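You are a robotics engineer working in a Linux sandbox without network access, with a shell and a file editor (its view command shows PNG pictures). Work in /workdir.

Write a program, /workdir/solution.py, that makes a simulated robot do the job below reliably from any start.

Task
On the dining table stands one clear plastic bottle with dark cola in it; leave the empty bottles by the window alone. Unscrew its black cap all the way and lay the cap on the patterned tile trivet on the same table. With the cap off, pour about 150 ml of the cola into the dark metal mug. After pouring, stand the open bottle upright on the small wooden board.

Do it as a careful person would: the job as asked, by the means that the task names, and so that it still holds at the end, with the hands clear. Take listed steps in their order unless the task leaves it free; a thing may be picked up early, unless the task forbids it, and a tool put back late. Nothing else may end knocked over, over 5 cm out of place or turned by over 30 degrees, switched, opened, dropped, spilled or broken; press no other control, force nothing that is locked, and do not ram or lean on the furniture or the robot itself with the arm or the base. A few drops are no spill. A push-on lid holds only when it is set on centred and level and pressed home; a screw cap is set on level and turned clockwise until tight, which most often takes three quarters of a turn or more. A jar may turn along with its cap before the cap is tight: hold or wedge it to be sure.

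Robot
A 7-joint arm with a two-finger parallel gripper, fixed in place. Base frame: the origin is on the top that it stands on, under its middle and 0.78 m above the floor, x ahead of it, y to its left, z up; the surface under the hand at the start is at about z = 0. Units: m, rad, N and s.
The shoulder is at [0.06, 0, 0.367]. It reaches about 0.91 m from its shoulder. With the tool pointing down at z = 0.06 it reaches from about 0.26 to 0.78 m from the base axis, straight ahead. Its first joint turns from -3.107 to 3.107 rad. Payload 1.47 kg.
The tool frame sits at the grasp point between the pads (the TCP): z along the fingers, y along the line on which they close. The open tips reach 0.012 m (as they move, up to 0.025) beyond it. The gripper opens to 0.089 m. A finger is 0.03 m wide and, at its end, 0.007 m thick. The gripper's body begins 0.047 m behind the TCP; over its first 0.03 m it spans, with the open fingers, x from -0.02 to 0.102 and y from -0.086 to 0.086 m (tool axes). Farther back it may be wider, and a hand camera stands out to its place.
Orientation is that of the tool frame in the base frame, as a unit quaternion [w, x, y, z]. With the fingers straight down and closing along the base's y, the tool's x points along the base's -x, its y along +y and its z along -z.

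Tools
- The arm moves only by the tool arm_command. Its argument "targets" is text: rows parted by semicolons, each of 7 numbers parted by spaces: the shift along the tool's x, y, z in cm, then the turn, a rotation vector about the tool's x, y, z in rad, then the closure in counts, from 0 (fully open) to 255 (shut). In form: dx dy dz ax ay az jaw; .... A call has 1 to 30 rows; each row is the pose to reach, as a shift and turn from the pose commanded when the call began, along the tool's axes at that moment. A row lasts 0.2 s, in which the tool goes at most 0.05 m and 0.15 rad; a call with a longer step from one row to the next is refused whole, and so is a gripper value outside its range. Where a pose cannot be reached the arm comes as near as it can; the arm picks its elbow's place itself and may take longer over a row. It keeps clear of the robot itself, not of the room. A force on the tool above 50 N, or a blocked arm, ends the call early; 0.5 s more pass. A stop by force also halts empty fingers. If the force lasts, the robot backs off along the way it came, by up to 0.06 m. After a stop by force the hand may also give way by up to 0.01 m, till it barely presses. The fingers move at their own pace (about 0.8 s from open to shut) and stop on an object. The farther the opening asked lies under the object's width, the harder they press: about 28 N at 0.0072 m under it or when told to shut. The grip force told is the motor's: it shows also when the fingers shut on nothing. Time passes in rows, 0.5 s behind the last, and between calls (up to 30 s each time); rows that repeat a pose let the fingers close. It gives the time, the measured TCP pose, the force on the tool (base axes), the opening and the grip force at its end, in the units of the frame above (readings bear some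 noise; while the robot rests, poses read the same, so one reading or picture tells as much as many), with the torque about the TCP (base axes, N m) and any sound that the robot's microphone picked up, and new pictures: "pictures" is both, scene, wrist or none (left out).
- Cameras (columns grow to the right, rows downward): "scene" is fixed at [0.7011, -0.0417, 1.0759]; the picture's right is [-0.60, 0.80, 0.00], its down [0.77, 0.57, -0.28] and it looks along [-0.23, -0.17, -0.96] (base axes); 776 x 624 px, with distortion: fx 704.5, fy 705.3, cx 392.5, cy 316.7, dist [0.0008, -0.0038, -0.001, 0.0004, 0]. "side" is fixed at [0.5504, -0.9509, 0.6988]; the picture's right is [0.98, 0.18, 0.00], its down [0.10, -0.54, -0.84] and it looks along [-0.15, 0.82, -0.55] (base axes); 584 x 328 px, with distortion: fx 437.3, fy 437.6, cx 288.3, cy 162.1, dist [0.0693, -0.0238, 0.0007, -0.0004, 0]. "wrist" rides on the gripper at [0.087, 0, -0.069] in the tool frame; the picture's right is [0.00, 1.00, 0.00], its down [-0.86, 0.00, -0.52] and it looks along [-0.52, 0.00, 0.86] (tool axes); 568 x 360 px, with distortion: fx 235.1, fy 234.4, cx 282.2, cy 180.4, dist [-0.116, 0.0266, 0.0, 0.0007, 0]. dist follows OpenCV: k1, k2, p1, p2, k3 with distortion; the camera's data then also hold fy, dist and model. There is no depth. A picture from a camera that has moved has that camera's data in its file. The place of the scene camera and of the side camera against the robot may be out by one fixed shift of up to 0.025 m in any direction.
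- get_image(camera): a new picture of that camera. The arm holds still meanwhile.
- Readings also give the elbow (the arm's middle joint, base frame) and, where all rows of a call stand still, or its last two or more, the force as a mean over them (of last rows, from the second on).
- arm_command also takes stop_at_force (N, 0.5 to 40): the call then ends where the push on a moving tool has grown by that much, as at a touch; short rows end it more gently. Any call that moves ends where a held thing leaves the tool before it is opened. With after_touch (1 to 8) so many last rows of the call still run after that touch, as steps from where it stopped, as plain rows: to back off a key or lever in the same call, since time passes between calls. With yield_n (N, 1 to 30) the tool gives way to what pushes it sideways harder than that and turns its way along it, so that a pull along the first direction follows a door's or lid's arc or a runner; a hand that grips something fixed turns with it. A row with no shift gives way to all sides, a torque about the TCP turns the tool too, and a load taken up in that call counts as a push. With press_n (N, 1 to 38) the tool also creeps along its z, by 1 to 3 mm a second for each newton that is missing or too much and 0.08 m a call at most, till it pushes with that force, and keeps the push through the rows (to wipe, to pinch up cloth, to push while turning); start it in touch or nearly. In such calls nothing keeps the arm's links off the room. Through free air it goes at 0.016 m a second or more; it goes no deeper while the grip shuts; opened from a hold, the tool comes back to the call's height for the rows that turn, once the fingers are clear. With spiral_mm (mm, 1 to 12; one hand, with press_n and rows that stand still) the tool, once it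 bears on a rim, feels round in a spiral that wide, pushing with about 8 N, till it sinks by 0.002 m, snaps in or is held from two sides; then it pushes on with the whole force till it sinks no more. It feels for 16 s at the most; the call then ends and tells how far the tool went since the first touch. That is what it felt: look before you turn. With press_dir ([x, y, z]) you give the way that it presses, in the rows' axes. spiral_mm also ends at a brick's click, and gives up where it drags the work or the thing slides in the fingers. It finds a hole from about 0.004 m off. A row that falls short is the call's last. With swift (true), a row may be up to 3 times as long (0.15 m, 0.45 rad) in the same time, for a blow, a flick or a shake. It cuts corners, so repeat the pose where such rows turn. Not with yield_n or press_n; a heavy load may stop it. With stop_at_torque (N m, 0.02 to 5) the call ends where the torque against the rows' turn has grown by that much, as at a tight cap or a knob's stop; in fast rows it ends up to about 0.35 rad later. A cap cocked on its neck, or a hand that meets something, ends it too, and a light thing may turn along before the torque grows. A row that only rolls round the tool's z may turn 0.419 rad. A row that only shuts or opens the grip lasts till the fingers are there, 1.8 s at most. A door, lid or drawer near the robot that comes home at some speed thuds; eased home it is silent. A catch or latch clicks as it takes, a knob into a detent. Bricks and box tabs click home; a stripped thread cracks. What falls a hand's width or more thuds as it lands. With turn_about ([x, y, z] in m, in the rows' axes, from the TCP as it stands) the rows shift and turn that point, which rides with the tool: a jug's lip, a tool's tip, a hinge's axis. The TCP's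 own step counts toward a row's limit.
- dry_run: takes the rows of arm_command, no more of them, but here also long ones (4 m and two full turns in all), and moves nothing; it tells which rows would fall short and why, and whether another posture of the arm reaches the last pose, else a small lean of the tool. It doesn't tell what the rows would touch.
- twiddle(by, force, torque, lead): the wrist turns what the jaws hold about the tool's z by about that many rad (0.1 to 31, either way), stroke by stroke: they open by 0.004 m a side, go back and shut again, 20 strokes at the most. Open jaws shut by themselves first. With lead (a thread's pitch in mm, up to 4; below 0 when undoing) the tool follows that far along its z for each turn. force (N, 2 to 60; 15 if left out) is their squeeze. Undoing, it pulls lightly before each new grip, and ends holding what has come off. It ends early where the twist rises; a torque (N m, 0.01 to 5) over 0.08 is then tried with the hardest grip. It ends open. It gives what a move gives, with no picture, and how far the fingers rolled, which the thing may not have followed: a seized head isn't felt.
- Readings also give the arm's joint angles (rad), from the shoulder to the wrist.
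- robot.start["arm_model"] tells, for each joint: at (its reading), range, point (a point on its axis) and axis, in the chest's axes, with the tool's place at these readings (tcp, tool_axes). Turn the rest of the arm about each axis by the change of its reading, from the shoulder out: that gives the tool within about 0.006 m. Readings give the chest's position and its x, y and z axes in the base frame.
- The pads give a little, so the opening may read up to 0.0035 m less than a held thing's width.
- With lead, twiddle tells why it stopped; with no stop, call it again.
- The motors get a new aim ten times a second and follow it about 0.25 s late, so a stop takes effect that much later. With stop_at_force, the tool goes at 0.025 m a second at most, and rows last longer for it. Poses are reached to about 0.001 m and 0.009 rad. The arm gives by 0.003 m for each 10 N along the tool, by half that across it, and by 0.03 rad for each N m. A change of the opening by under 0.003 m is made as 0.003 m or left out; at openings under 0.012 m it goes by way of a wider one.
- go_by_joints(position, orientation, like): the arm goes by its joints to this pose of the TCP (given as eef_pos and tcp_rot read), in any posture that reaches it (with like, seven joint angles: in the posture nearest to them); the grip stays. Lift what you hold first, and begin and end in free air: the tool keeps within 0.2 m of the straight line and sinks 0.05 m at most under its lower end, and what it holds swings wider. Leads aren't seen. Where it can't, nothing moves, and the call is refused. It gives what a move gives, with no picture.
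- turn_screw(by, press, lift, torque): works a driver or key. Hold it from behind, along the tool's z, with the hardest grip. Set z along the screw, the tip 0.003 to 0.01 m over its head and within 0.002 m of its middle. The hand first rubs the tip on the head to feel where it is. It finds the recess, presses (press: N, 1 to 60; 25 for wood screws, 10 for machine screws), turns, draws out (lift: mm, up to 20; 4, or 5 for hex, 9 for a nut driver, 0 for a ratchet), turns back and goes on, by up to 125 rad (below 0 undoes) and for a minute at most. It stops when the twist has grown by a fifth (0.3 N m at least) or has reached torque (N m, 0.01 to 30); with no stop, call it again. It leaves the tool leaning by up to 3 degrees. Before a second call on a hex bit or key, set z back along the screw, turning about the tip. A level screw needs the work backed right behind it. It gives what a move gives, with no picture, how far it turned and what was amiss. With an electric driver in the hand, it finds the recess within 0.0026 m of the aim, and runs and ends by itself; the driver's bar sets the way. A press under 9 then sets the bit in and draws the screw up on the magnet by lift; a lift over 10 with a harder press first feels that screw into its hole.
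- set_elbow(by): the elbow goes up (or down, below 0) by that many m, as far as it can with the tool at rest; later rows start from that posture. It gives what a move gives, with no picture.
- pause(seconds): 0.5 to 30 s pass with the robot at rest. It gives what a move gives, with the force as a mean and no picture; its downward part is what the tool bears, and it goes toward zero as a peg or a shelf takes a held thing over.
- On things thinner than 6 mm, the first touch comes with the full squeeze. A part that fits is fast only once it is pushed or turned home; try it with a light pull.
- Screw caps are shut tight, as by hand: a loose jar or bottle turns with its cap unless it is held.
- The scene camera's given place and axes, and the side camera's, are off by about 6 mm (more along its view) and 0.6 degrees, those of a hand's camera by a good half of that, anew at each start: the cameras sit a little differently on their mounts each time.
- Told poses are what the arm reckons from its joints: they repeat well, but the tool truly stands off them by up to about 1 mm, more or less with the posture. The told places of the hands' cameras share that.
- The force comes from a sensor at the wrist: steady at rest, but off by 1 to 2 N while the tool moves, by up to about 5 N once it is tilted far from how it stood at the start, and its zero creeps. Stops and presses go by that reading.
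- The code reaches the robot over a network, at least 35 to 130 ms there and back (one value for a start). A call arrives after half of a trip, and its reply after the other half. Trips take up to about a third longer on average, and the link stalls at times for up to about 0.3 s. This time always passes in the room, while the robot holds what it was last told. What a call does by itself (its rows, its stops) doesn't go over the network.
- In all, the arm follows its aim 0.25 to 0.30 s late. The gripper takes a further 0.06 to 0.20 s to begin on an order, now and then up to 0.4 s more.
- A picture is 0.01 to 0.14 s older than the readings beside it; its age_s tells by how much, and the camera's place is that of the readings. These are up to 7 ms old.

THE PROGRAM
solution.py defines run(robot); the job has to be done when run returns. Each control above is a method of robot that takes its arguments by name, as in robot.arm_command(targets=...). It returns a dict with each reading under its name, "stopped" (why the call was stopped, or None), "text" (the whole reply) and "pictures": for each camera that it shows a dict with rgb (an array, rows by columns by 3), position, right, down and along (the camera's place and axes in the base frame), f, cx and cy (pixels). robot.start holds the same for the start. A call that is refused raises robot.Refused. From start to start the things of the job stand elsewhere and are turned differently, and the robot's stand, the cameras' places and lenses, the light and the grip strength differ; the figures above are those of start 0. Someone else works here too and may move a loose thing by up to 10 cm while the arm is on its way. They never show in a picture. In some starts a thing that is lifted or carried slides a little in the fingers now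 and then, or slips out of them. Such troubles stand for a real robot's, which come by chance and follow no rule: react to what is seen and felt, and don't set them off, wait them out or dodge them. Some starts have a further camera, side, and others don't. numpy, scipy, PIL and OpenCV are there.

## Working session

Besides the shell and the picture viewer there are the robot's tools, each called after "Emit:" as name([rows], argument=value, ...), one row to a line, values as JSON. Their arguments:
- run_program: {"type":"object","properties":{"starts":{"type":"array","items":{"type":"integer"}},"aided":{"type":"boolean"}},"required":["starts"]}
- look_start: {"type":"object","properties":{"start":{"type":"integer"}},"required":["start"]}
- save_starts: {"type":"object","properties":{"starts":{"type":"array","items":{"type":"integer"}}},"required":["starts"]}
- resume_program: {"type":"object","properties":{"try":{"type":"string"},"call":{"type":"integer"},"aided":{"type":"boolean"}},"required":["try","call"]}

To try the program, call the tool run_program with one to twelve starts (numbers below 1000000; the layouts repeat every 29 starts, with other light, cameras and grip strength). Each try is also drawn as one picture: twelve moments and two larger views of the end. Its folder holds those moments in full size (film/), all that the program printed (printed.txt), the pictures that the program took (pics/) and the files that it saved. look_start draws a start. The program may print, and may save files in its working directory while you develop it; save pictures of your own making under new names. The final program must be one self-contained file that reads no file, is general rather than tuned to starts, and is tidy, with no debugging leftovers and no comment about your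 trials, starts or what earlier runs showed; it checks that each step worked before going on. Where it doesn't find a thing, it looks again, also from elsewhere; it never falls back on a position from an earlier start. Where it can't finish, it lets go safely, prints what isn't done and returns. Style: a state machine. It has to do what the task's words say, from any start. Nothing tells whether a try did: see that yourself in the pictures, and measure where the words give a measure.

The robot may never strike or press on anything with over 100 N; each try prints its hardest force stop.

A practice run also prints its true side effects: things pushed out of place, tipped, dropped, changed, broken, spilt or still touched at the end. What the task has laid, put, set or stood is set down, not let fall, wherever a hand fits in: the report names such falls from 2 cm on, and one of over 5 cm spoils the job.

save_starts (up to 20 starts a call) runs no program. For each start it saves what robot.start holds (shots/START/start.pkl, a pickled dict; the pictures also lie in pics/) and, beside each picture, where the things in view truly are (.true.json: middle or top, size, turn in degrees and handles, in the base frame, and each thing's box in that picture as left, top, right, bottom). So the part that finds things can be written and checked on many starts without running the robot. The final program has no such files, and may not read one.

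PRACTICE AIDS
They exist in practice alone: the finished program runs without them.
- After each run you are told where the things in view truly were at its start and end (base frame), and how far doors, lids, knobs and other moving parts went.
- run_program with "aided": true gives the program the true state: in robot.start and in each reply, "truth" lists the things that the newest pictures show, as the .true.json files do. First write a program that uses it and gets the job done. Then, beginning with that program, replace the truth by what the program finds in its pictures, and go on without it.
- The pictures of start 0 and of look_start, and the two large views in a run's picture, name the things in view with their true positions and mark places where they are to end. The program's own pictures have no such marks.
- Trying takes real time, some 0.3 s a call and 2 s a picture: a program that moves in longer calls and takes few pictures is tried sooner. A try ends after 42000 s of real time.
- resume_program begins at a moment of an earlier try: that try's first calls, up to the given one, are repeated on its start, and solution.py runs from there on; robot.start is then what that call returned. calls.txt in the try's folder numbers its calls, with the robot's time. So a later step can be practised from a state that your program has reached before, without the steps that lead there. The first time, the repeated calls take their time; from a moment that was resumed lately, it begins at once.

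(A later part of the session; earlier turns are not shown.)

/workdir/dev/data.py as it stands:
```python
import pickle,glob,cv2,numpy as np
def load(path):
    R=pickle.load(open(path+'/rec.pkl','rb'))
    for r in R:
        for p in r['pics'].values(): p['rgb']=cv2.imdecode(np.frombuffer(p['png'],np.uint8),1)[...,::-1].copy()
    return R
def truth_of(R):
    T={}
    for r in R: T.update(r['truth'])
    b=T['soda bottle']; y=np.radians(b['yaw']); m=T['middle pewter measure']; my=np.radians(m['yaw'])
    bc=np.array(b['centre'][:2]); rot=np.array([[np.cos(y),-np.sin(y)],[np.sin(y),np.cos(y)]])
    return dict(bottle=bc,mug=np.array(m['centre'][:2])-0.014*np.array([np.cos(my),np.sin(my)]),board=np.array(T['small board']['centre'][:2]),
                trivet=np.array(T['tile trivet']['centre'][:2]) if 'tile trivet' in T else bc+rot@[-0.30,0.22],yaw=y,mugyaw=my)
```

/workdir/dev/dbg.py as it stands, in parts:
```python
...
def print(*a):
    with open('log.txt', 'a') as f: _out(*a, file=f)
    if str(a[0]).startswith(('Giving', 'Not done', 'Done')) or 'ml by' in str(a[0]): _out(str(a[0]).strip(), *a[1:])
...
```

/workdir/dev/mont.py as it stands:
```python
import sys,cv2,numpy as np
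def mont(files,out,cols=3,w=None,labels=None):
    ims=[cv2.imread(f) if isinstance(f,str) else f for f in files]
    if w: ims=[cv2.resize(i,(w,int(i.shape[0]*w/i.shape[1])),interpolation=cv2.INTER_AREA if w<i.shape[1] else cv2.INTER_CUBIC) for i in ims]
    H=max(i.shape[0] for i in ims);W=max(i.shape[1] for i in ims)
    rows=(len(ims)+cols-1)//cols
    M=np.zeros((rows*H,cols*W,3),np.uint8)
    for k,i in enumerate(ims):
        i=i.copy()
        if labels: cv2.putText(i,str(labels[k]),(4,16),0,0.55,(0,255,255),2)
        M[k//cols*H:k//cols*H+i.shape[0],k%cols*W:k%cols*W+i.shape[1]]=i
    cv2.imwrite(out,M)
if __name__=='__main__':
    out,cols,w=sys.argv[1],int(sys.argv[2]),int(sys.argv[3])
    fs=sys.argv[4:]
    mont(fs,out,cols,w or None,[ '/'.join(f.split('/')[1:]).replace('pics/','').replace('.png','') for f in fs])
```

```bash
cd /workdir && cat src/40_things.py src/50_plan.py src/55_flow.py; cat dev/dbg.py dev/inj.py dev/sum.sh
```

```text
# ------------------------------------------------------------------ the things
# Each model gives, for many guesses (x, y, yaw) at once, the signs that a picture should show.


def around(guesses, radius, angles, z):
    """Points (n x m x 3) at `radius` and `angles` round each guess."""
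    x = guesses[:, :1] + radius * np.cos(angles)
    y = guesses[:, 1:2] + radius * np.sin(angles)
    return np.stack(np.broadcast_arrays(x, y, z), -1)


def round_outline(view, guesses, rings, walls):
    """Edges of a round thing: arcs (radius, z, from, to; 0 faces the camera) and cone walls."""
    dx, dy = view.origin[0] - guesses[:, :1], view.origin[1] - guesses[:, 1:2]
    facing, distance = np.arctan2(dy, dx), np.hypot(dx, dy) + 1e-6
    signs = []
    for radius, z, first, last in rings:
        angles = np.radians(np.arange(first, last + 1, 15))
        signs.append(view.trace(around(guesses, radius, facing + angles, z)))
    for (r0, z0), (r1, z1), pieces in walls:
        apex = r0 + (r1 - r0) / (z1 - z0) * (view.origin[2] - z0)
        aside = np.arccos(np.clip(apex / distance, -1, 1))
        radii, heights = np.linspace(r0, r1, pieces + 1), np.linspace(z0, z1, pieces + 1)
        signs += [view.trace(around(guesses, radii, facing + side * aside, heights)) for side in (-1, 1)]
    return signs


def dark_disc(view, guesses, inner, outer, z, clear):
    angles = np.radians(np.arange(0, 360, 15))
    return [view.contrast(view.light, around(guesses, outer, angles, z), around(guesses, inner, angles, z), clear)]


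def bottle_signs(view, guesses):
    foot, shoulder, collar = (BOTTLE_RADIUS, MAT_TOP), (BOTTLE_RADIUS, 0.177), (CAP_RADIUS, CAP_TOP - CAP_HEIGHT)
    return round_outline(view, guesses, [(*foot, -75, 75), (*shoulder, 60, 300), (*collar, -90, 90)],
                         [(foot, shoulder, 12), (shoulder, collar, 4)])


def capped_signs(view, guesses):
    skirt, top = (CAP_RADIUS, CAP_TOP - CAP_HEIGHT), (CAP_RADIUS, CAP_TOP)
    return bottle_signs(view, guesses) + round_outline(view, guesses, [(*top, 0, 360)], [(skirt, top, 3)])


def cap_signs(view, guesses):
    return dark_disc(view, guesses, 0.014, 0.027, TRIVET_TOP + CAP_HEIGHT / 2, 0.4)


def near_wall(view, guesses, radius, above):
    """An arc on the bottle's side that faces the camera; here and in the next two a guess is (x, y, height)."""
    facing = np.arctan2(view.origin[1] - guesses[:, 1:2], view.origin[0] - guesses[:, :1])
    return around(guesses, radius, facing + np.radians(np.arange(-55, 56, 5)), guesses[:, 2:] + above)


def gauge_signs(view, guesses):
    """The dark ring at the bottle's neck and the bright edge of the band round its foot."""
    angles, height = np.radians(np.arange(0, 360, 15)), guesses[:, 2:] + RING_HEIGHT
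    inside, ring, outside = (around(guesses, RING_RADIUS + gap, angles, height) for gap in (-0.004, 0, 0.004))
    edge, band = (near_wall(view, guesses, BOTTLE_RADIUS, BAND_TOP - gap) for gap in (0, 0.002))
    return [view.contrast(view.light, inside, ring, 0.15), view.contrast(view.light, outside, ring, 0.15),
            view.trace(edge), view.contrast(view.light, edge[:, ::2], band[:, ::2], 0.3)]


def level_signs(view, guesses):
    """The cola's edge."""
    arcs = {gap: near_wall(view, guesses, COLA_RADIUS, gap) for gap in (-0.008, -0.002, 0, 0.002, 0.008)}
    return [view.trace(arcs[0])] + [view.contrast(view.light, arcs[gap], arcs[-gap], 0.4) for gap in (0.002, 0.008)]


def mug_signs(view, guesses):
    foot, rim = (MUG_RADIUS, 0.0), (MUG_RADIUS, MUG_TOP)
    return (dark_disc(view, guesses, 0.028, 0.047, MUG_TOP, 0.5)
            + round_outline(view, guesses, [(*rim, 0, 360), (*foot, -75, 75)], [(foot, rim, 8)]))


def trivet_signs(view, guesses):
    angles = guesses[:, 2:] + np.radians(np.arange(0, 360, 60))

    def ring(radius, turned):
        return around(guesses, radius, angles + np.radians(turned), TRIVET_TOP)

    pairs = [(ring(0.075, 0), ring(0.059, 0)), (ring(0.043, 0), ring(0.059, 0)),
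             (ring(0.061, 16), ring(0.059, 0)), (ring(0.061, -16), ring(0.059, 0)),
             (ring(0.043, 0), ring(0.027, 30)), (ring(0.097, 0), ring(0.084, 0))]
    return [view.contrast(view.light, high, low, 0.3) for high, low in pairs]


def board_signs(view, guesses):
    steps = np.linspace(-0.85, 0.85, 7)
    rim = np.concatenate([1 + 1j * steps, -1 + 1j * steps, steps + 1j, steps - 1j])

    def frame(margin):
        spots = rim.real * (BOARD_HALF[0] + margin) + 1j * rim.imag * (BOARD_HALF[1] + margin)
        return around(guesses, np.abs(spots), guesses[:, 2:] + np.angle(spots), BOARD_TOP)

    return [view.contrast(view.warmth, frame(-0.008), frame(0.008), 0.12)]


def match(signs, views, guesses, least=0.7):
    """The share of a thing's signs in sight that the views bear out.

    Where less than the share `least` is in sight, in one view or summed over two, the rest counts against it.
    """
    total, seen = np.zeros(len(guesses)), np.zeros(len(guesses))
    for first in range(0, len(guesses), 4000):
        part = slice(first, first + 4000)
        for view in views:
            found, free = (np.hstack(each) for each in zip(*signs(view, guesses[part])))
            total[part] += (found * free).mean(1)
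            seen[part] += free.mean(1)
    return total / np.maximum(seen, least * min(len(views), 2))


def grid(xs, ys, yaws):
    return np.stack(np.meshgrid(xs, ys, yaws), -1).reshape(-1, 3)


def is_gone(thing, view, spot):
    """Whether the spot is in sight, if only a little of it, and does not show the thing."""
    nudges = np.linspace(-0.006, 0.006, 7)
    in_sight = np.hstack([free for _, free in thing.signs(view, spot[None])]).mean()
    scores = match(thing.signs, [view], spot + grid(nudges, nudges, [0.0]), least=0.1)
    return in_sight > 0.1 and scores.max() < STILL_THERE[thing.name]


def find(thing, views, near, reach, taken=None):
    """The thing's (x, y, yaw) within `reach` of `near` and off the place `taken`, or None."""
    span = np.arange(-reach, reach, thing.step)
    yaws = np.arange(0, thing.period, YAW_STEP) if thing.period else [0.0]
    guesses = grid(near[0] + span, near[1] + span, yaws)
    guesses = guesses[apart(guesses, near) <= reach]
    if taken is not None:
        guesses = guesses[apart(guesses, taken) > 2 * BOTTLE_RADIUS]
    for share in (0.5, 0.2, 0.05, 0.0):
        scores = match(thing.signs, views, guesses)
        best, nudges = guesses[scores.argmax()], share * np.arange(-3, 4)
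        guesses = best + grid(thing.step * nudges, thing.step * nudges, YAW_STEP * nudges if thing.period else [0.0])
    return best if scores.max() >= thing.sure else None


def foot_seen(view, near):
    """The middle of the bottle's foot (x, y, z), seen from the side close to `near`, or None."""
    nudges = np.arange(-16, 17)
    for step in (0.0015, 0.0003):
        guesses = near + step * grid(nudges, nudges, nudges[8:-8])
        scores = match(gauge_signs, [view], guesses)
        near = guesses[scores.argmax()]
    return near if scores.max() > 0.55 else None


def cola_seen(view, foot):
    """The ml of cola above the bottle's foot as this view shows it, or None if the level is not clear."""
    levels = np.arange(0.04, 0.17, 0.0003)
    scores = match(level_signs, [view], foot + grid(0, 0, levels))
    level = levels[scores.argmax()]
    clear = scores.max() > max(0.5, scores[np.abs(levels - level) > 0.005].max() + 0.1)
    return 1e6 * np.pi * COLA_RADIUS ** 2 * level if clear else None


Thing = namedtuple("Thing", "name signs sure step period")
CAPPED_BOTTLE = Thing("bottle", capped_signs, 0.33, 0.004, 0)
OPEN_BOTTLE = Thing("bottle", bottle_signs, 0.33, 0.004, 0)
CAP = Thing("cap", cap_signs, 0.72, 0.004, 0)
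MUG = Thing("mug", mug_signs, 0.4, 0.005, 0)
TRIVET = Thing("trivet", trivet_signs, 0.65, 0.007, np.pi / 3)
BOARD = Thing("board", board_signs, 0.5, 0.012, np.pi)
STILL_THERE = {"mug": 0.45, "board": 0.7}


# ------------------------------------------------------------------ ways for the hand

Way = namedtuple("Way", "cost poses choice", defaults=[None])
Obstacle = namedtuple("Obstacle", "place radius height half_sides", defaults=[0.0])
ROBOT_BASE = [Obstacle((0.06, 0.0), 0.085, 0.35), Obstacle((0.0, 0.025), 0.0, 0.1, (0.145, 0.18))]
APPROACHES = np.radians([-95, -80, -65, -50, -38, -27, -17, -8, 8, 17, 27, 38, 50, 65, 80, 95])


def holding(bottle, approach, floor):
    """The tool's pose when it holds the bottle that stands at `bottle` on the height `floor`."""
    return at_height(bottle, floor + GRASP_HEIGHT) - GRASP_SHORT * heading(approach), tool_sideways(approach)


def looking(hold, axes):
    """The place, level behind a hold, from which the hand camera sees the whole bottle."""
    return hold - LAST_LOOK * at_height(axes[:, 2], 0)


def grasp_ways(model, bottle, floor):
    """From high behind the bottle to holding it from the side and up again."""
    ways = []
    for aside in APPROACHES:
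        hold, axes = holding(bottle, model.bearing(bottle) + aside, floor)
        behind = hold - STAND_OFF * axes[:, 2]
        places = [at_height(behind, SAFE_HEIGHT), behind, looking(hold, axes), hold, at_height(hold, CARRY_HEIGHT)]
        ways.append(Way(0.2 * abs(abs(aside) - 0.7), [(place, axes) for place in places], aside))
    return ways


def pour_pose(mug, approach, side, tilt):
    """The tool's pose that holds the bottle's lip over the mug, tilted by `tilt` degrees."""
    toward = heading(approach + side * np.pi / 2)
    lean = turn(np.cross(UP, toward) * np.radians(tilt))
    lip = at_height(mug, np.interp(tilt, *LIP_HEIGHT)) - 0.006 * toward
    place, axes = holding(-0.012 * toward, approach, -BOTTLE_HEIGHT)
    return lip + lean @ place, lean @ axes


def pour_ways(model, mug):
    """To above the mug, tilting all the way and back."""
    ways = []
    for aside in APPROACHES:
        for side in (-1, 1):
            choice = (mug, model.bearing(mug) + aside, side)
            poses = [pour_pose(*choice, tilt) for tilt in (0, 25, 55, 78, FULL_TILT, 55, 25, 0)]
            ways.append(Way(0.2 * abs(abs(aside) - 0.7), poses, choice))
    return ways


def stand_ways(model, board):
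    """To above the board's middle or close by, down onto it, and away backward."""
    ways = []
    for along, across in [(0, 0), (0.025, 0), (-0.025, 0), (0, 0.015), (0, -0.015)]:
        spot = at_height(board, 0) + turn(UP * board[2]) @ [along, across, 0]
        for aside in APPROACHES:
            stand, axes = holding(spot, model.bearing(spot) + aside, BOARD_TOP)
            behind = looking(stand, axes)
            places = [at_height(stand, CARRY_HEIGHT), stand, behind, at_height(behind, SAFE_HEIGHT)]
            cost = 0.1 * abs(abs(aside) - 0.7) + 0.25 * bool(along or across)
            ways.append(Way(cost, [(place, axes) for place in places], spot))
    return ways


def reach_down_ways(model, spot, height, leeway):
    """Fingers down from high over `spot`, or `leeway` beside it, to `height`."""
    ways = []
    for offset in [np.zeros(3)] + [leeway * heading(angle) for angle in np.arange(6) * np.pi / 3 if leeway]:
        low = at_height(spot, height) + offset
        for twist in TWIST + np.arange(8) * np.pi / 4:
            axes = tool_down(model.bearing(low) + twist)
            cost = 0.05 * twist + 0.3 * offset.any()
            ways.append(Way(cost, [(at_height(low, OVER_BOTTLE), axes), (low, axes)], twist))
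    return ways


def rate_ways(model, q, ways, obstacles):
    """Follows each way from its posture in q. Gives the end postures and a merit for each way.

    The merit grows with the joints' room and with the distance from the obstacles, which are upright
    cylinders or boxes. A way that cannot be followed gets minus infinity.
    """
    room, gap = np.full(len(q), 0.5), np.full(len(q), 0.04)
    for poses in zip(*(way.poses for way in ways)):
        places, turns = (np.array(each) for each in zip(*poses))
        tcp, tool = model.forward(q)[:2]
        swing = turn_vector(tool.transpose(0, 2, 1) @ turns)
        for share in (0.25, 0.5, 0.75, 1.0):
            q, miss = model.solve(q, tcp + share * (places - tcp), tool @ turn(share * swing), 4)
            room = np.minimum(room, np.where(miss < 0.015, model.room(q), 0))
            middles, radii = model.spheres(q, NOTHING if points_down(turns[0]) else HELD_BODY)
            middles, radii = middles[:, FOREARM:], radii[FOREARM:]
            for place, radius, height, half_sides in obstacles:
                outside = np.maximum(np.abs(middles[..., :2] - place[:2]) - half_sides, 0)
                beside, above = apart(outside, (0, 0)) - radius, middles[..., 2] - height
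                gap = np.minimum(gap, (np.hypot(np.maximum(beside, 0), np.maximum(above, 0)) - radii).min(1))
    merit = np.sqrt(room.clip(0) / 0.5) + 2 * np.sqrt(gap.clip(0) / 0.04) - [way.cost for way in ways]
    return q, np.where((room > 0.05) & (gap > 0), merit, -np.inf)


def best_way(model, postures, ways, later, obstacles):
    """The index of the best way, with the legs that come `later` in mind, or None."""
    q, merit = rate_ways(model, postures, ways, obstacles)
    first = np.arange(len(ways))
    for leg in later:
        kept = np.argsort(-merit)[:16].repeat(len(leg))
        q, gain = rate_ways(model, q[kept], leg * (len(kept) // len(leg)), obstacles)
        first, merit = first[kept], merit[kept] + np.maximum(gain, -5)
    return first[merit.argmax()] if np.isfinite(merit.max()) else None


# ------------------------------------------------------------------ the flow


def cola_under(heads, tilt):
    """The ml in the bottle, tilted by `tilt` degrees, when the cola stands `heads` m above the lip."""
    heights, thickness = np.linspace(INSIDE[0][0], BOTTLE_HEIGHT, 100, retstep=True)
    radii, angle = np.interp(heights, *INSIDE), np.radians(max(tilt, 1))
    surface = radii[-1] + ((heights - BOTTLE_HEIGHT) * np.cos(angle) - np.c_[heads]) / np.sin(angle)
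    chord = np.clip(surface / radii, -1, 1)
    return 1e6 * thickness * (np.arccos(chord) - chord * np.sqrt(1 - chord ** 2)) @ radii ** 2


class Flow:
    """Reckons what runs out of the bottle, for many guesses of what it held, and fits that to weighings.

    The force sensor's error changes with every move, so differences between weighings at rest count
    most. The law of a weir, here the bottle's lip, bridges the time in which the arm moves.
    """

    def __init__(self, cola, now):
        offsets = np.arange(-300, 300, 1.0)
        self.held = cola + offsets
        self.gone = np.zeros_like(offsets)
        self.misfit = 4 * np.log1p((offsets / 18) ** 2)
        self.time, self.tilt = now, 0.0
        self.errors, self.noise = None, NOISE_AT_REST

    def rates(self, tilt):
        heads = np.linspace(0, 0.04, 21)
        return WEIR * np.interp(self.held - self.gone, cola_under(heads, tilt), heads) ** 2

    def advance(self, now, tilt):
        """Goes on to the time `now`, while the tilt changes evenly to `tilt`."""
        steps = int(abs(now - self.time) / 0.05) + 1
        for share in (np.arange(steps) + 0.5) / steps:
            self.gone += self.rates(self.tilt + share * (tilt - self.tilt)) * max(now - self.time, 0) / steps
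        self.time, self.tilt = max(now, self.time), tilt

    def tilted(self, tilt, rows, now):
        """Takes in a move of so many rows, whose reply came at `now`."""
        self.advance(now - MOVE_AGE - rows * ROW_TIME, self.tilt)
        self.advance(now - MOVE_AGE, tilt)
        self.noise = NOISE_OF_MOVE

    def weigh(self, weight, now):
        self.advance(now - WEIGHING_AGE, self.tilt)
        errors = ML_PER_NEWTON * weight + self.gone
        if self.errors is not None:
            self.misfit += 4 * np.log1p(((errors - self.errors) / self.noise) ** 2 / 4)
        self.errors, self.noise = errors, NOISE_AT_REST

    def likely(self, values):
        return np.average(values, weights=np.exp((self.misfit.min() - self.misfit) / 2))

    def tilt_for(self, wanted):
        """The tilt at which the flow has become gentle when `wanted` ml are gone."""
        tilts = np.arange(FULL_TILT, DRY_TILT, -1.0)
        return np.interp(self.likely(self.held) - wanted, [cola_under([LAST_HEAD], each)[0] for each in tilts], tilts)

    def seconds_left(self, wanted):
        """How long after the last weighing's reply the bottle has to be told to tilt back."""
        rate = 0.85 * self.likely(self.rates(self.tilt))
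        return (wanted - self.likely(self.gone)) / max(rate, 0.5) - WEIGHING_AGE - STOP_LAG


# ---- dev only
_out = print
def print(*a):
    with open('log.txt', 'a') as f: _out(*a, file=f)
    if str(a[0]).startswith(('Giving', 'Not done', 'Done')) or 'ml by' in str(a[0]): _out(str(a[0]).strip(), *a[1:])
np.set_printoptions(precision=4, suppress=True, linewidth=200)
_find = find
def find(thing, views, near, reach, taken=None):
    g = _find(thing._replace(sure=-9), views, near, reach, taken); s = match(thing.signs, views, g[None])[0]
    print('      find', thing.name, len(views), 'reach', reach, g, '%.2f' % s, 'd=%.3f' % apart(g, near), '' if s >= thing.sure else 'MISS')
    return g if s >= thing.sure else None
_cs = cola_seen
def cola_seen(view, foot):
    levels = np.arange(0.04, 0.17, 0.0003)
    scores = match(level_signs, [view], foot + grid(0, 0, levels)); level = levels[scores.argmax()]
    r = _cs(view, foot)
    print('      LEVEL', r, 'level %.4f score %.2f second %.2f' % (level, scores.max(), scores[np.abs(levels - level) > 0.005].max()), 'spot', foot * [1, 1, 0], 'floor', round(foot[2], 4), 'origin', view.origin)
    return r
_fs = foot_seen
def foot_seen(view, near):
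    r = _fs(view, near)
    print('      FOOT', 'MISS' if r is None else '%.2f %s' % (match(gauge_signs, [view], r[None])[0], r - near))
    return r
_read = Hand.read
def _rd(self, reply):
    _read(self, reply); self.n = getattr(self, 'n', -1) + 1
    import sys as _s
    f = _s._getframe(1); names = []
    while f and len(names) < 5 and f.f_code.co_name != 'run': names.append(f.f_code.co_name); f = f.f_back
    print('   .', self.time, '<'.join(n for n in names if n not in ('follow',)), self.place, 'F', self.force, 'M', reply['moment'], 'w', self.opening, reply['grasp_force'], 'q', self.joints.round(2), (self.stopped or '')[:70], reply.get('sound') or '')
Hand.read = _rd
_tilt = Job.tilt
def _tl(self, way, flow, angle):
    a = self.hand.tilt(); _tilt(self, way, flow, angle); print('      tilt %.2f -> %.2f' % (angle, self.hand.tilt()), 'from %.2f' % a, 'held %.0f gone %.1f' % (flow.likely(flow.held), flow.likely(flow.gone)))
Job.tilt = _tl
_fw = Flow.weigh
def _w(self, weight, now):
    _fw(self, weight, now); print('      flow w %.3f held %.0f gone %.1f rate %.1f' % (weight, self.likely(self.held), self.likely(self.gone), self.likely(self.rates(self.tilt))))
Flow.weigh = _w
_fi = Flow.__init__
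def _i(self, cola, now):
    _fi(self, cola, now); print('      PRIOR %.0f' % cola)
Flow.__init__ = _i
_ig = is_gone
def is_gone(thing, view, spot):
    nudges = np.linspace(-0.006, 0.006, 7); G = spot + grid(nudges, nudges, [0.0]); s = match(thing.signs, [view], G, least=0.1); r = _ig(thing, view, spot)
    print('      STANDS', thing.name, 'sight %.2f borne %.2f' % (np.hstack([f for _, f in thing.signs(view, spot[None])]).mean(), s.max()), G[s.argmax()] - spot, 'GONE' if r else '')
    return r


# ---- dev only: faults put into the program's own beliefs
FAULTS = __FAULTS__
_ji = Job.__init__
def _init(self, robot):
    _ji(self, robot); p = np.array(robot.start['eef_pos'])
    self.faults = list(min(FAULTS, key=lambda f: np.linalg.norm(np.array(f[0]) - p))[1]); print('FAULTS', self.faults)
Job.__init__ = _init
def _take(self, name):
    if name in self.faults:
        self.faults.remove(name); print('   INJECT', name); return True
def _wrap(name, before):
    f = getattr(Job, name)
    def g(self, *a):
        r = before(self, *a)
        return f(self, *(r or a))
    g.__name__ = name; setattr(Job, name, g)
def _shift(self, key, d): self.spots[key] = self.spots[key] + np.r_[d, 0]
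def _b1(self):
    if _take(self, 'bottle1'): _shift(self, 'bottle', [-0.05, 0.06])
_wrap('grip_cap', _b1)
def _b2(self):
    if _take(self, 'trivet'): _shift(self, 'trivet', [0.08, -0.05])
    if _take(self, 'capoff'):
        hand = self.hand; hand.rise(OVER_BOTTLE, step=0.01); b = self.spots['bottle']; low = at_height(b - 0.25 * heading(self.model.bearing(b) + 0.9), 0.024)
        hand.move(at_height(low, OVER_BOTTLE)); hand.move(low + 0.04 * UP); hand.touch_down(low, hand.axes); hand.grip(OPEN); hand.rise(OVER_BOTTLE)
_wrap('lay_cap', _b2)
def _b3(self):
    if _take(self, 'bottle2'): _shift(self, 'bottle', [0.0, -0.07])
_wrap('grip_bottle', _b3)
def _b4(self):
    if _take(self, 'mug'): _shift(self, 'mug', [0.05, -0.06])
    if _take(self, 'stuck'): raise Stuck('test')
_wrap('pour', _b4)
def _b5(self):
    if _take(self, 'board'): _shift(self, 'board', [0.06, 0.06])
_wrap('stand_bottle', _b5)
def _b6(self, way, flow, wanted):
    if _take(self, 'short'):
        flow.gone += 45; return way, flow, wanted
_wrap('dose', _b6)
def _b7(self, way, flow, angle):
    if angle == DRY_TILT and _take(self, 'mug55'): _shift(self, 'mug', [0.0, 0.05])
_wrap('tilt', _b7)
#!/bin/bash
# short summary of run folders
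for d in "$@"; do echo "== $d: $(grep 's  [a-z_]*$' $d/log.txt | awk '{printf "%s ", $3}' | sed 's/_bottle/B/g; s/_cap/C/g')"
echo "   $(grep 'PRIOR\|LEVEL' $d/log.txt | awk '{printf "%s %.0f(%s/%s) ", substr($1,1,1), $2, $6, $8}') wt $(grep 'weigh<lift' $d/log.txt | sed 's/.*F \[\([^]]*\)\].*/\1/' | awk '{printf "%s ", $3}') standz $(grep 'touch_down<stand' $d/log.txt | tail -1 | sed 's/[^[]*\[\([^]]*\)\].*/\1/' | awk '{print $3}') $(grep 'ml by' $d/log.txt | awk '{printf "%s:%s ", $4, $1}') MISS: $(grep 'MISS' $d/log.txt | awk '$3==3 || $2!="mug" {printf "%s ", $2}')"
echo "   $(grep STANDS $d/log.txt | awk '{printf "%s %s/%s ", substr($2,1,1), $4, $6}')"; done
```

View /workdir/start0/pics/000_scene.png

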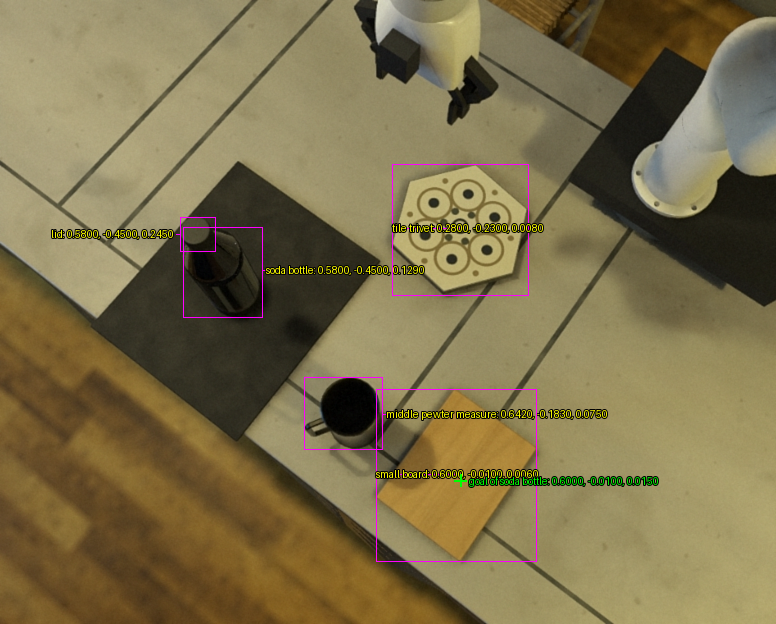

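```bash
cd /workdir && ls runs | tail -50; cat dev/c2.py
```

```text
011_start12
011_start2
011_start3
011_start4
011_start5
011_start6
011_start7
011_start8
011_start9
012_start1
013_start29
013_start32
013_start34
013_start36
013_start37
013_start38
013_start39
013_start40
013_start41
013_start42
013_start53
013_start55
014_start40
015_start100
015_start101
016_start102
016_start103
016_start104
016_start105
017_start106
017_start107
017_start108
017_start109
017_start110
017_start111
017_start112
017_start113
017_start114
017_start115
017_start116
017_start117
018_start13
018_start14
018_start15
018_start16
018_start21
019_start13
019_start15
019_start21
019_start25
exec(open('/workdir/dev/f1.py').read().split("if __name"+"__")[0])
def surveys(run):
    W=[(f[:-5],json.load(open(f))) for f in sorted(glob.glob(run+'/pics/*_wrist.json'))][1:]
    W=[(f,j) for f,j in W if j['position'][2]>0.55]
    return [[View(loadpic(f)) for f,_ in W[i:i+3]] for i in range(3,len(W)-2,3)]
for run in sorted(sum((glob.glob(p) for p in sys.argv[1:]),[])):
    R=[r for r in parse(run) if r['who'].startswith('move<touch_down<lay_cap')]
    if not R: continue
    true=R[-1]['p']*[1,1,0]; out=[]
    for V in surveys(run)[:2]:
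        th=CAP._replace(sure=-1); g=find(th,V,true,0.02); n=find(th,V,true,SHIFT_REACH,true); f=find(th,V,np.array([.45,.2,0]),0.6,true)
        out.append('%.2f d=%.3f | near %.2f | %.2f %s'%(sc(th,V,g),apart(g,true),sc(th,V,n),sc(th,V,f),f[:2].round(2)))
    print(run[-8:],'   '.join(out))
```

```bash
cd /workdir; ls runs/018_start15/pics | head -80; grep -n 'find cap\|INJECT\| s  ' runs/018_start15/log.txt | head -40; cat dev/base.py; sed -n 1,40p dev/f1.py
```

```text
000_scene.json
000_scene.png
000_side.json
000_side.png
000_wrist.json
000_wrist.png
002_wrist.json
002_wrist.png
003_scene.json
003_scene.png
005_wrist.json
005_wrist.png
006_scene.json
006_scene.png
008_wrist.json
008_wrist.png
009_scene.json
009_scene.png
012_wrist.json
012_wrist.png
015_wrist.json
015_wrist.png
078_wrist.json
078_wrist.png
079_scene.json
079_scene.png
081_wrist.json
081_wrist.png
082_scene.json
082_scene.png
084_wrist.json
084_wrist.png
085_scene.json
085_scene.png
087_wrist.json
087_wrist.png
088_scene.json
088_scene.png
090_wrist.json
090_wrist.png
091_scene.json
091_scene.png
093_wrist.json
093_wrist.png
094_scene.json
094_scene.png
096_wrist.json
096_wrist.png
097_scene.json
097_scene.png
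099_wrist.json
099_wrist.png
100_scene.json
100_scene.png
102_wrist.json
102_wrist.png
103_scene.json
103_scene.png
105_wrist.json
105_wrist.png
106_scene.json
106_scene.png
108_wrist.json
108_wrist.png
109_scene.json
109_scene.png
111_wrist.json
111_wrist.png
112_scene.json
112_scene.png
3:   0.0 s  survey
23:   7.5 s  grip_cap
33:  33.2 s  loosen_cap
42:  42.0 s  loosen_cap
49:  48.5 s  unscrew_cap
68:  72.3 s  lay_cap
69:   INJECT capoff
79:  87.8 s  put_back
80:  87.8 s  back_off
84:  91.2 s  survey
104:      find cap 3 reach 0.6 [0.514  0.3742 0.    ] 0.60 d=0.106 MISS
108:      find cap 3 reach 0.6 [0.4834 0.1022 0.    ] 0.55 d=0.169 MISS
112:      find cap 3 reach 0.6 [0.11  0.226 0.   ] 0.61 d=0.380 MISS
116:      find cap 3 reach 0.6 [0.5266 0.0428 0.    ] 0.64 d=0.232 MISS
import sys,time,json,pickle,glob; sys.path.insert(0,'/workdir/dev')
from data import *
from mont import mont
exec(''.join(open(f).read() for f in sorted(glob.glob('/workdir/src/*.py'))))
np.set_printoptions(precision=3,suppress=True,linewidth=170)
def loadpic(p):
    d=json.load(open(p+'.json')); d['rgb']=cv2.imread(p+'.png')[...,::-1].copy(); return d
def sc(thing,views,g): return float(match(thing.signs,views,g[None])[0]) if g is not None else -1
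exec(open('/workdir/dev/base.py').read())
import re
def parse(run):
    import os
    txt=open(run+('/log.txt' if os.path.exists(run+'/log.txt') else '/printed.txt')).read(); out=[]; tilt=None
    for l in txt.split('\n'):
        m=re.match(r'\s+\. (\S+) (\S+) \[(.*?)\] F \[(.*?)\] M \[(.*?)\] w (\S+) (\S+) q \[(.*?)\]',l)
        if m: out.append(dict(t=float(m[1]),who=m[2],p=np.array(m[3].split(),float),F=np.array(m[4].split(),float),M=np.array(m[5].split(','),float),w=float(m[6]),q=np.array(m[8].split(),float),tilt=tilt))
        m=re.match(r'\s+tilt (\S+) -> (\S+)',l)
        if m: tilt=float(m[2])
    return out
if __name__=='__main__':
    st=pickle.load(open('shots/0/start.pkl','rb')); model=ArmModel(st)
    for s in (29,34,37,38,39,40,53):
        R=[r for r in parse('runs/013_start%d'%s) if r['who'].startswith('weigh<dose') and r['tilt']<74]
        F=np.array([r['F'] for r in R]); M=np.array([r['M'] for r in R]); T=model.forward(np.array([r['q'] for r in R]))[1]
        z=T[:,:,2]; a=z*[1,1,0]; a/=np.linalg.norm(a,axis=1)[:,None]; n=np.cross(UP,a)
        ok=np.abs(np.diff([r['t'] for r in R]))<3
        d=lambda x: np.std(np.diff(x,axis=0)[ok],axis=0)/2**.5
        print(s,len(R),'noise F',d(F),'M',d(M),' Mn by L:',[ '%.4f'%d(np.sum((M+np.cross(L*z,F))*n,1)) for L in (0,.1,.15,.18,.2,.22,.25,.3)])
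```

```bash
cd /workdir && grep -n 'find cap\|INJECT\| s  \|left the' runs/019_start15/log.txt | cut -c1-220 | head -60; cat runs/019_start15/printed.txt | tail -30
```

```text
3:   0.0 s  survey
23:   7.7 s  grip_cap
33:  34.4 s  loosen_cap
40:  40.8 s  unscrew_cap
59:  65.0 s  lay_cap
60:   INJECT capoff
70:  81.3 s  put_back
71:  81.3 s  back_off
75:  85.0 s  survey
95:      find cap 3 reach 0.6 [ 0.5718 -0.0936  0.    ] 0.96 d=0.375 
96:  94.5 s  fetch_cap
98:      find cap 1 reach 0.04 [ 0.5854 -0.0938  0.    ] 0.98 d=0.014 
101:      find cap 1 reach 0.04 [ 0.5724 -0.097   0.    ] 0.98 d=0.003 
111: 120.3 s  lay_cap
112:   . 125.1 move<rise<lay_cap<g [ 0.5795 -0.0944  0.2395] F [-0.05  0.26  0.05] M [-0.05, 0.03, 0.0] w 0.0229 1.7 q [ 0.    0.29 -0.19  1.95  0.07  0.91  1.9 ] stopped in row 22: the held thing left the tool; the comm
113: 125.1 s  put_back
118: 137.7 s  back_off
122: 144.2 s  survey
142:      find cap 3 reach 0.6 [ 0.5064 -0.0574  0.    ] 0.97 d=0.329 
143: 150.8 s  fetch_cap
145:      find cap 1 reach 0.04 [ 0.5026 -0.0632  0.    ] 1.00 d=0.007 
148:      find cap 1 reach 0.04 [ 0.5076 -0.0604  0.    ] 0.99 d=0.003 
158: 175.8 s  lay_cap
168: 192.6 s  back_off
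172: 198.6 s  survey
192:      find cap 3 reach 0.14 [0.3367 0.0807 0.    ] 0.98 d=0.009 
193: 203.9 s  grip_bottle
204: 225.2 s  lift_bottle
209: 233.6 s  carry_bottle
212: 233.6 s  pour
233: 255.8 s  carry_bottle
236: 255.8 s  stand_bottle
250: 273.8 s  survey
270:      find cap 3 reach 0.14 [0.3371 0.0795 0.    ] 0.98 d=0.001 
Poured 146 ml by weight, 143 ml by level.
Done, with 144 ml poured.
```

```bash
cd /workdir && sed -n 69,76p runs/018_start15/log.txt | cut -c1-160; python3 -c "
import sys; sys.path.insert(0,'dev')
from mont import mont
import inspect; print(inspect.getsource(mont))
"; python3 dev/mont.py view/m.png 2 760 runs/018_start15/pics/078_wrist.png runs/018_start15/pics/081_wrist.png runs/018_start15/pics/084_wrist.png runs/018_start15/pics/082_scene.png
```

```text
   INJECT capoff
   . 73.9 move<rise<_b2<g [0.6933 0.1267 0.3051] F [ 0.08  0.   -0.29] M [-0.02, 0.03, 0.0] w 0.0372 27.9 q [ 0.05  0.66  0.23  1.18 -0.14  1.31 -1.07]  
   . 75.8 move<_b2<g [0.5525 0.0318 0.3052] F [ 0.38 -0.3  -0.09] M [0.02, 0.09, 0.0] w 0.0372 27.8 q [-0.15  0.1   0.22  1.98 -0.02  1.06 -1.26]  
   . 78.0 move<_b2<g [0.5534 0.0322 0.0691] F [ 0.18 -0.5  -0.09] M [0.06, 0.05, 0.01] w 0.0372 27.8 q [-0.09  0.56  0.15  2.13 -0.17  0.47 -1.16]  
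   . 80.0 move<touch_down<_b2<g [0.5529 0.0314 0.0371] F [ 0.08  0.   -0.29] M [-0.02, 0.05, 0.01] w 0.0369 28.2 q [-0.08  0.64  0.13  2.11 -0.19  0.4  -1.14]  
   . 81.9 move<touch_down<_b2<g [0.5529 0.0313 0.0296] F [ 0.18  0.   -0.09] M [-0.01, 0.05, 0.0] w 0.0369 27.9 q [-0.08  0.66  0.12  2.1  -0.2   0.39 -1.14] st
   . 83.0 move<touch_down<_b2<g [0.5531 0.0314 0.0296] F [0.18 0.1  0.01] M [-0.04, 0.06, 0.0] w 0.0369 27.2 q [-0.08  0.66  0.12  2.1  -0.2   0.39 -1.14] stopp
   . 84.4 move<grip<_b2<g [0.553  0.0314 0.0294] F [ 0.15  0.05 -0.03] M [-0.03, 0.06, 0.0] w 0.0887 0.0 q [-0.08  0.66  0.12  2.1  -0.2   0.39 -1.13]  
def mont(files,out,cols=3,w=None,labels=None):
    ims=[cv2.imread(f) if isinstance(f,str) else f for f in files]
    if w: ims=[cv2.resize(i,(w,int(i.shape[0]*w/i.shape[1])),interpolation=cv2.INTER_AREA if w<i.shape[1] else cv2.INTER_CUBIC) for i in ims]
    H=max(i.shape[0] for i in ims);W=max(i.shape[1] for i in ims)
    rows=(len(ims)+cols-1)//cols
    M=np.zeros((rows*H,cols*W,3),np.uint8)
    for k,i in enumerate(ims):
        i=i.copy()
        if labels: cv2.putText(i,str(labels[k]),(4,16),0,0.55,(0,255,255),2)
        M[k//cols*H:k//cols*H+i.shape[0],k%cols*W:k%cols*W+i.shape[1]]=i
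    cv2.imwrite(out,M)
```

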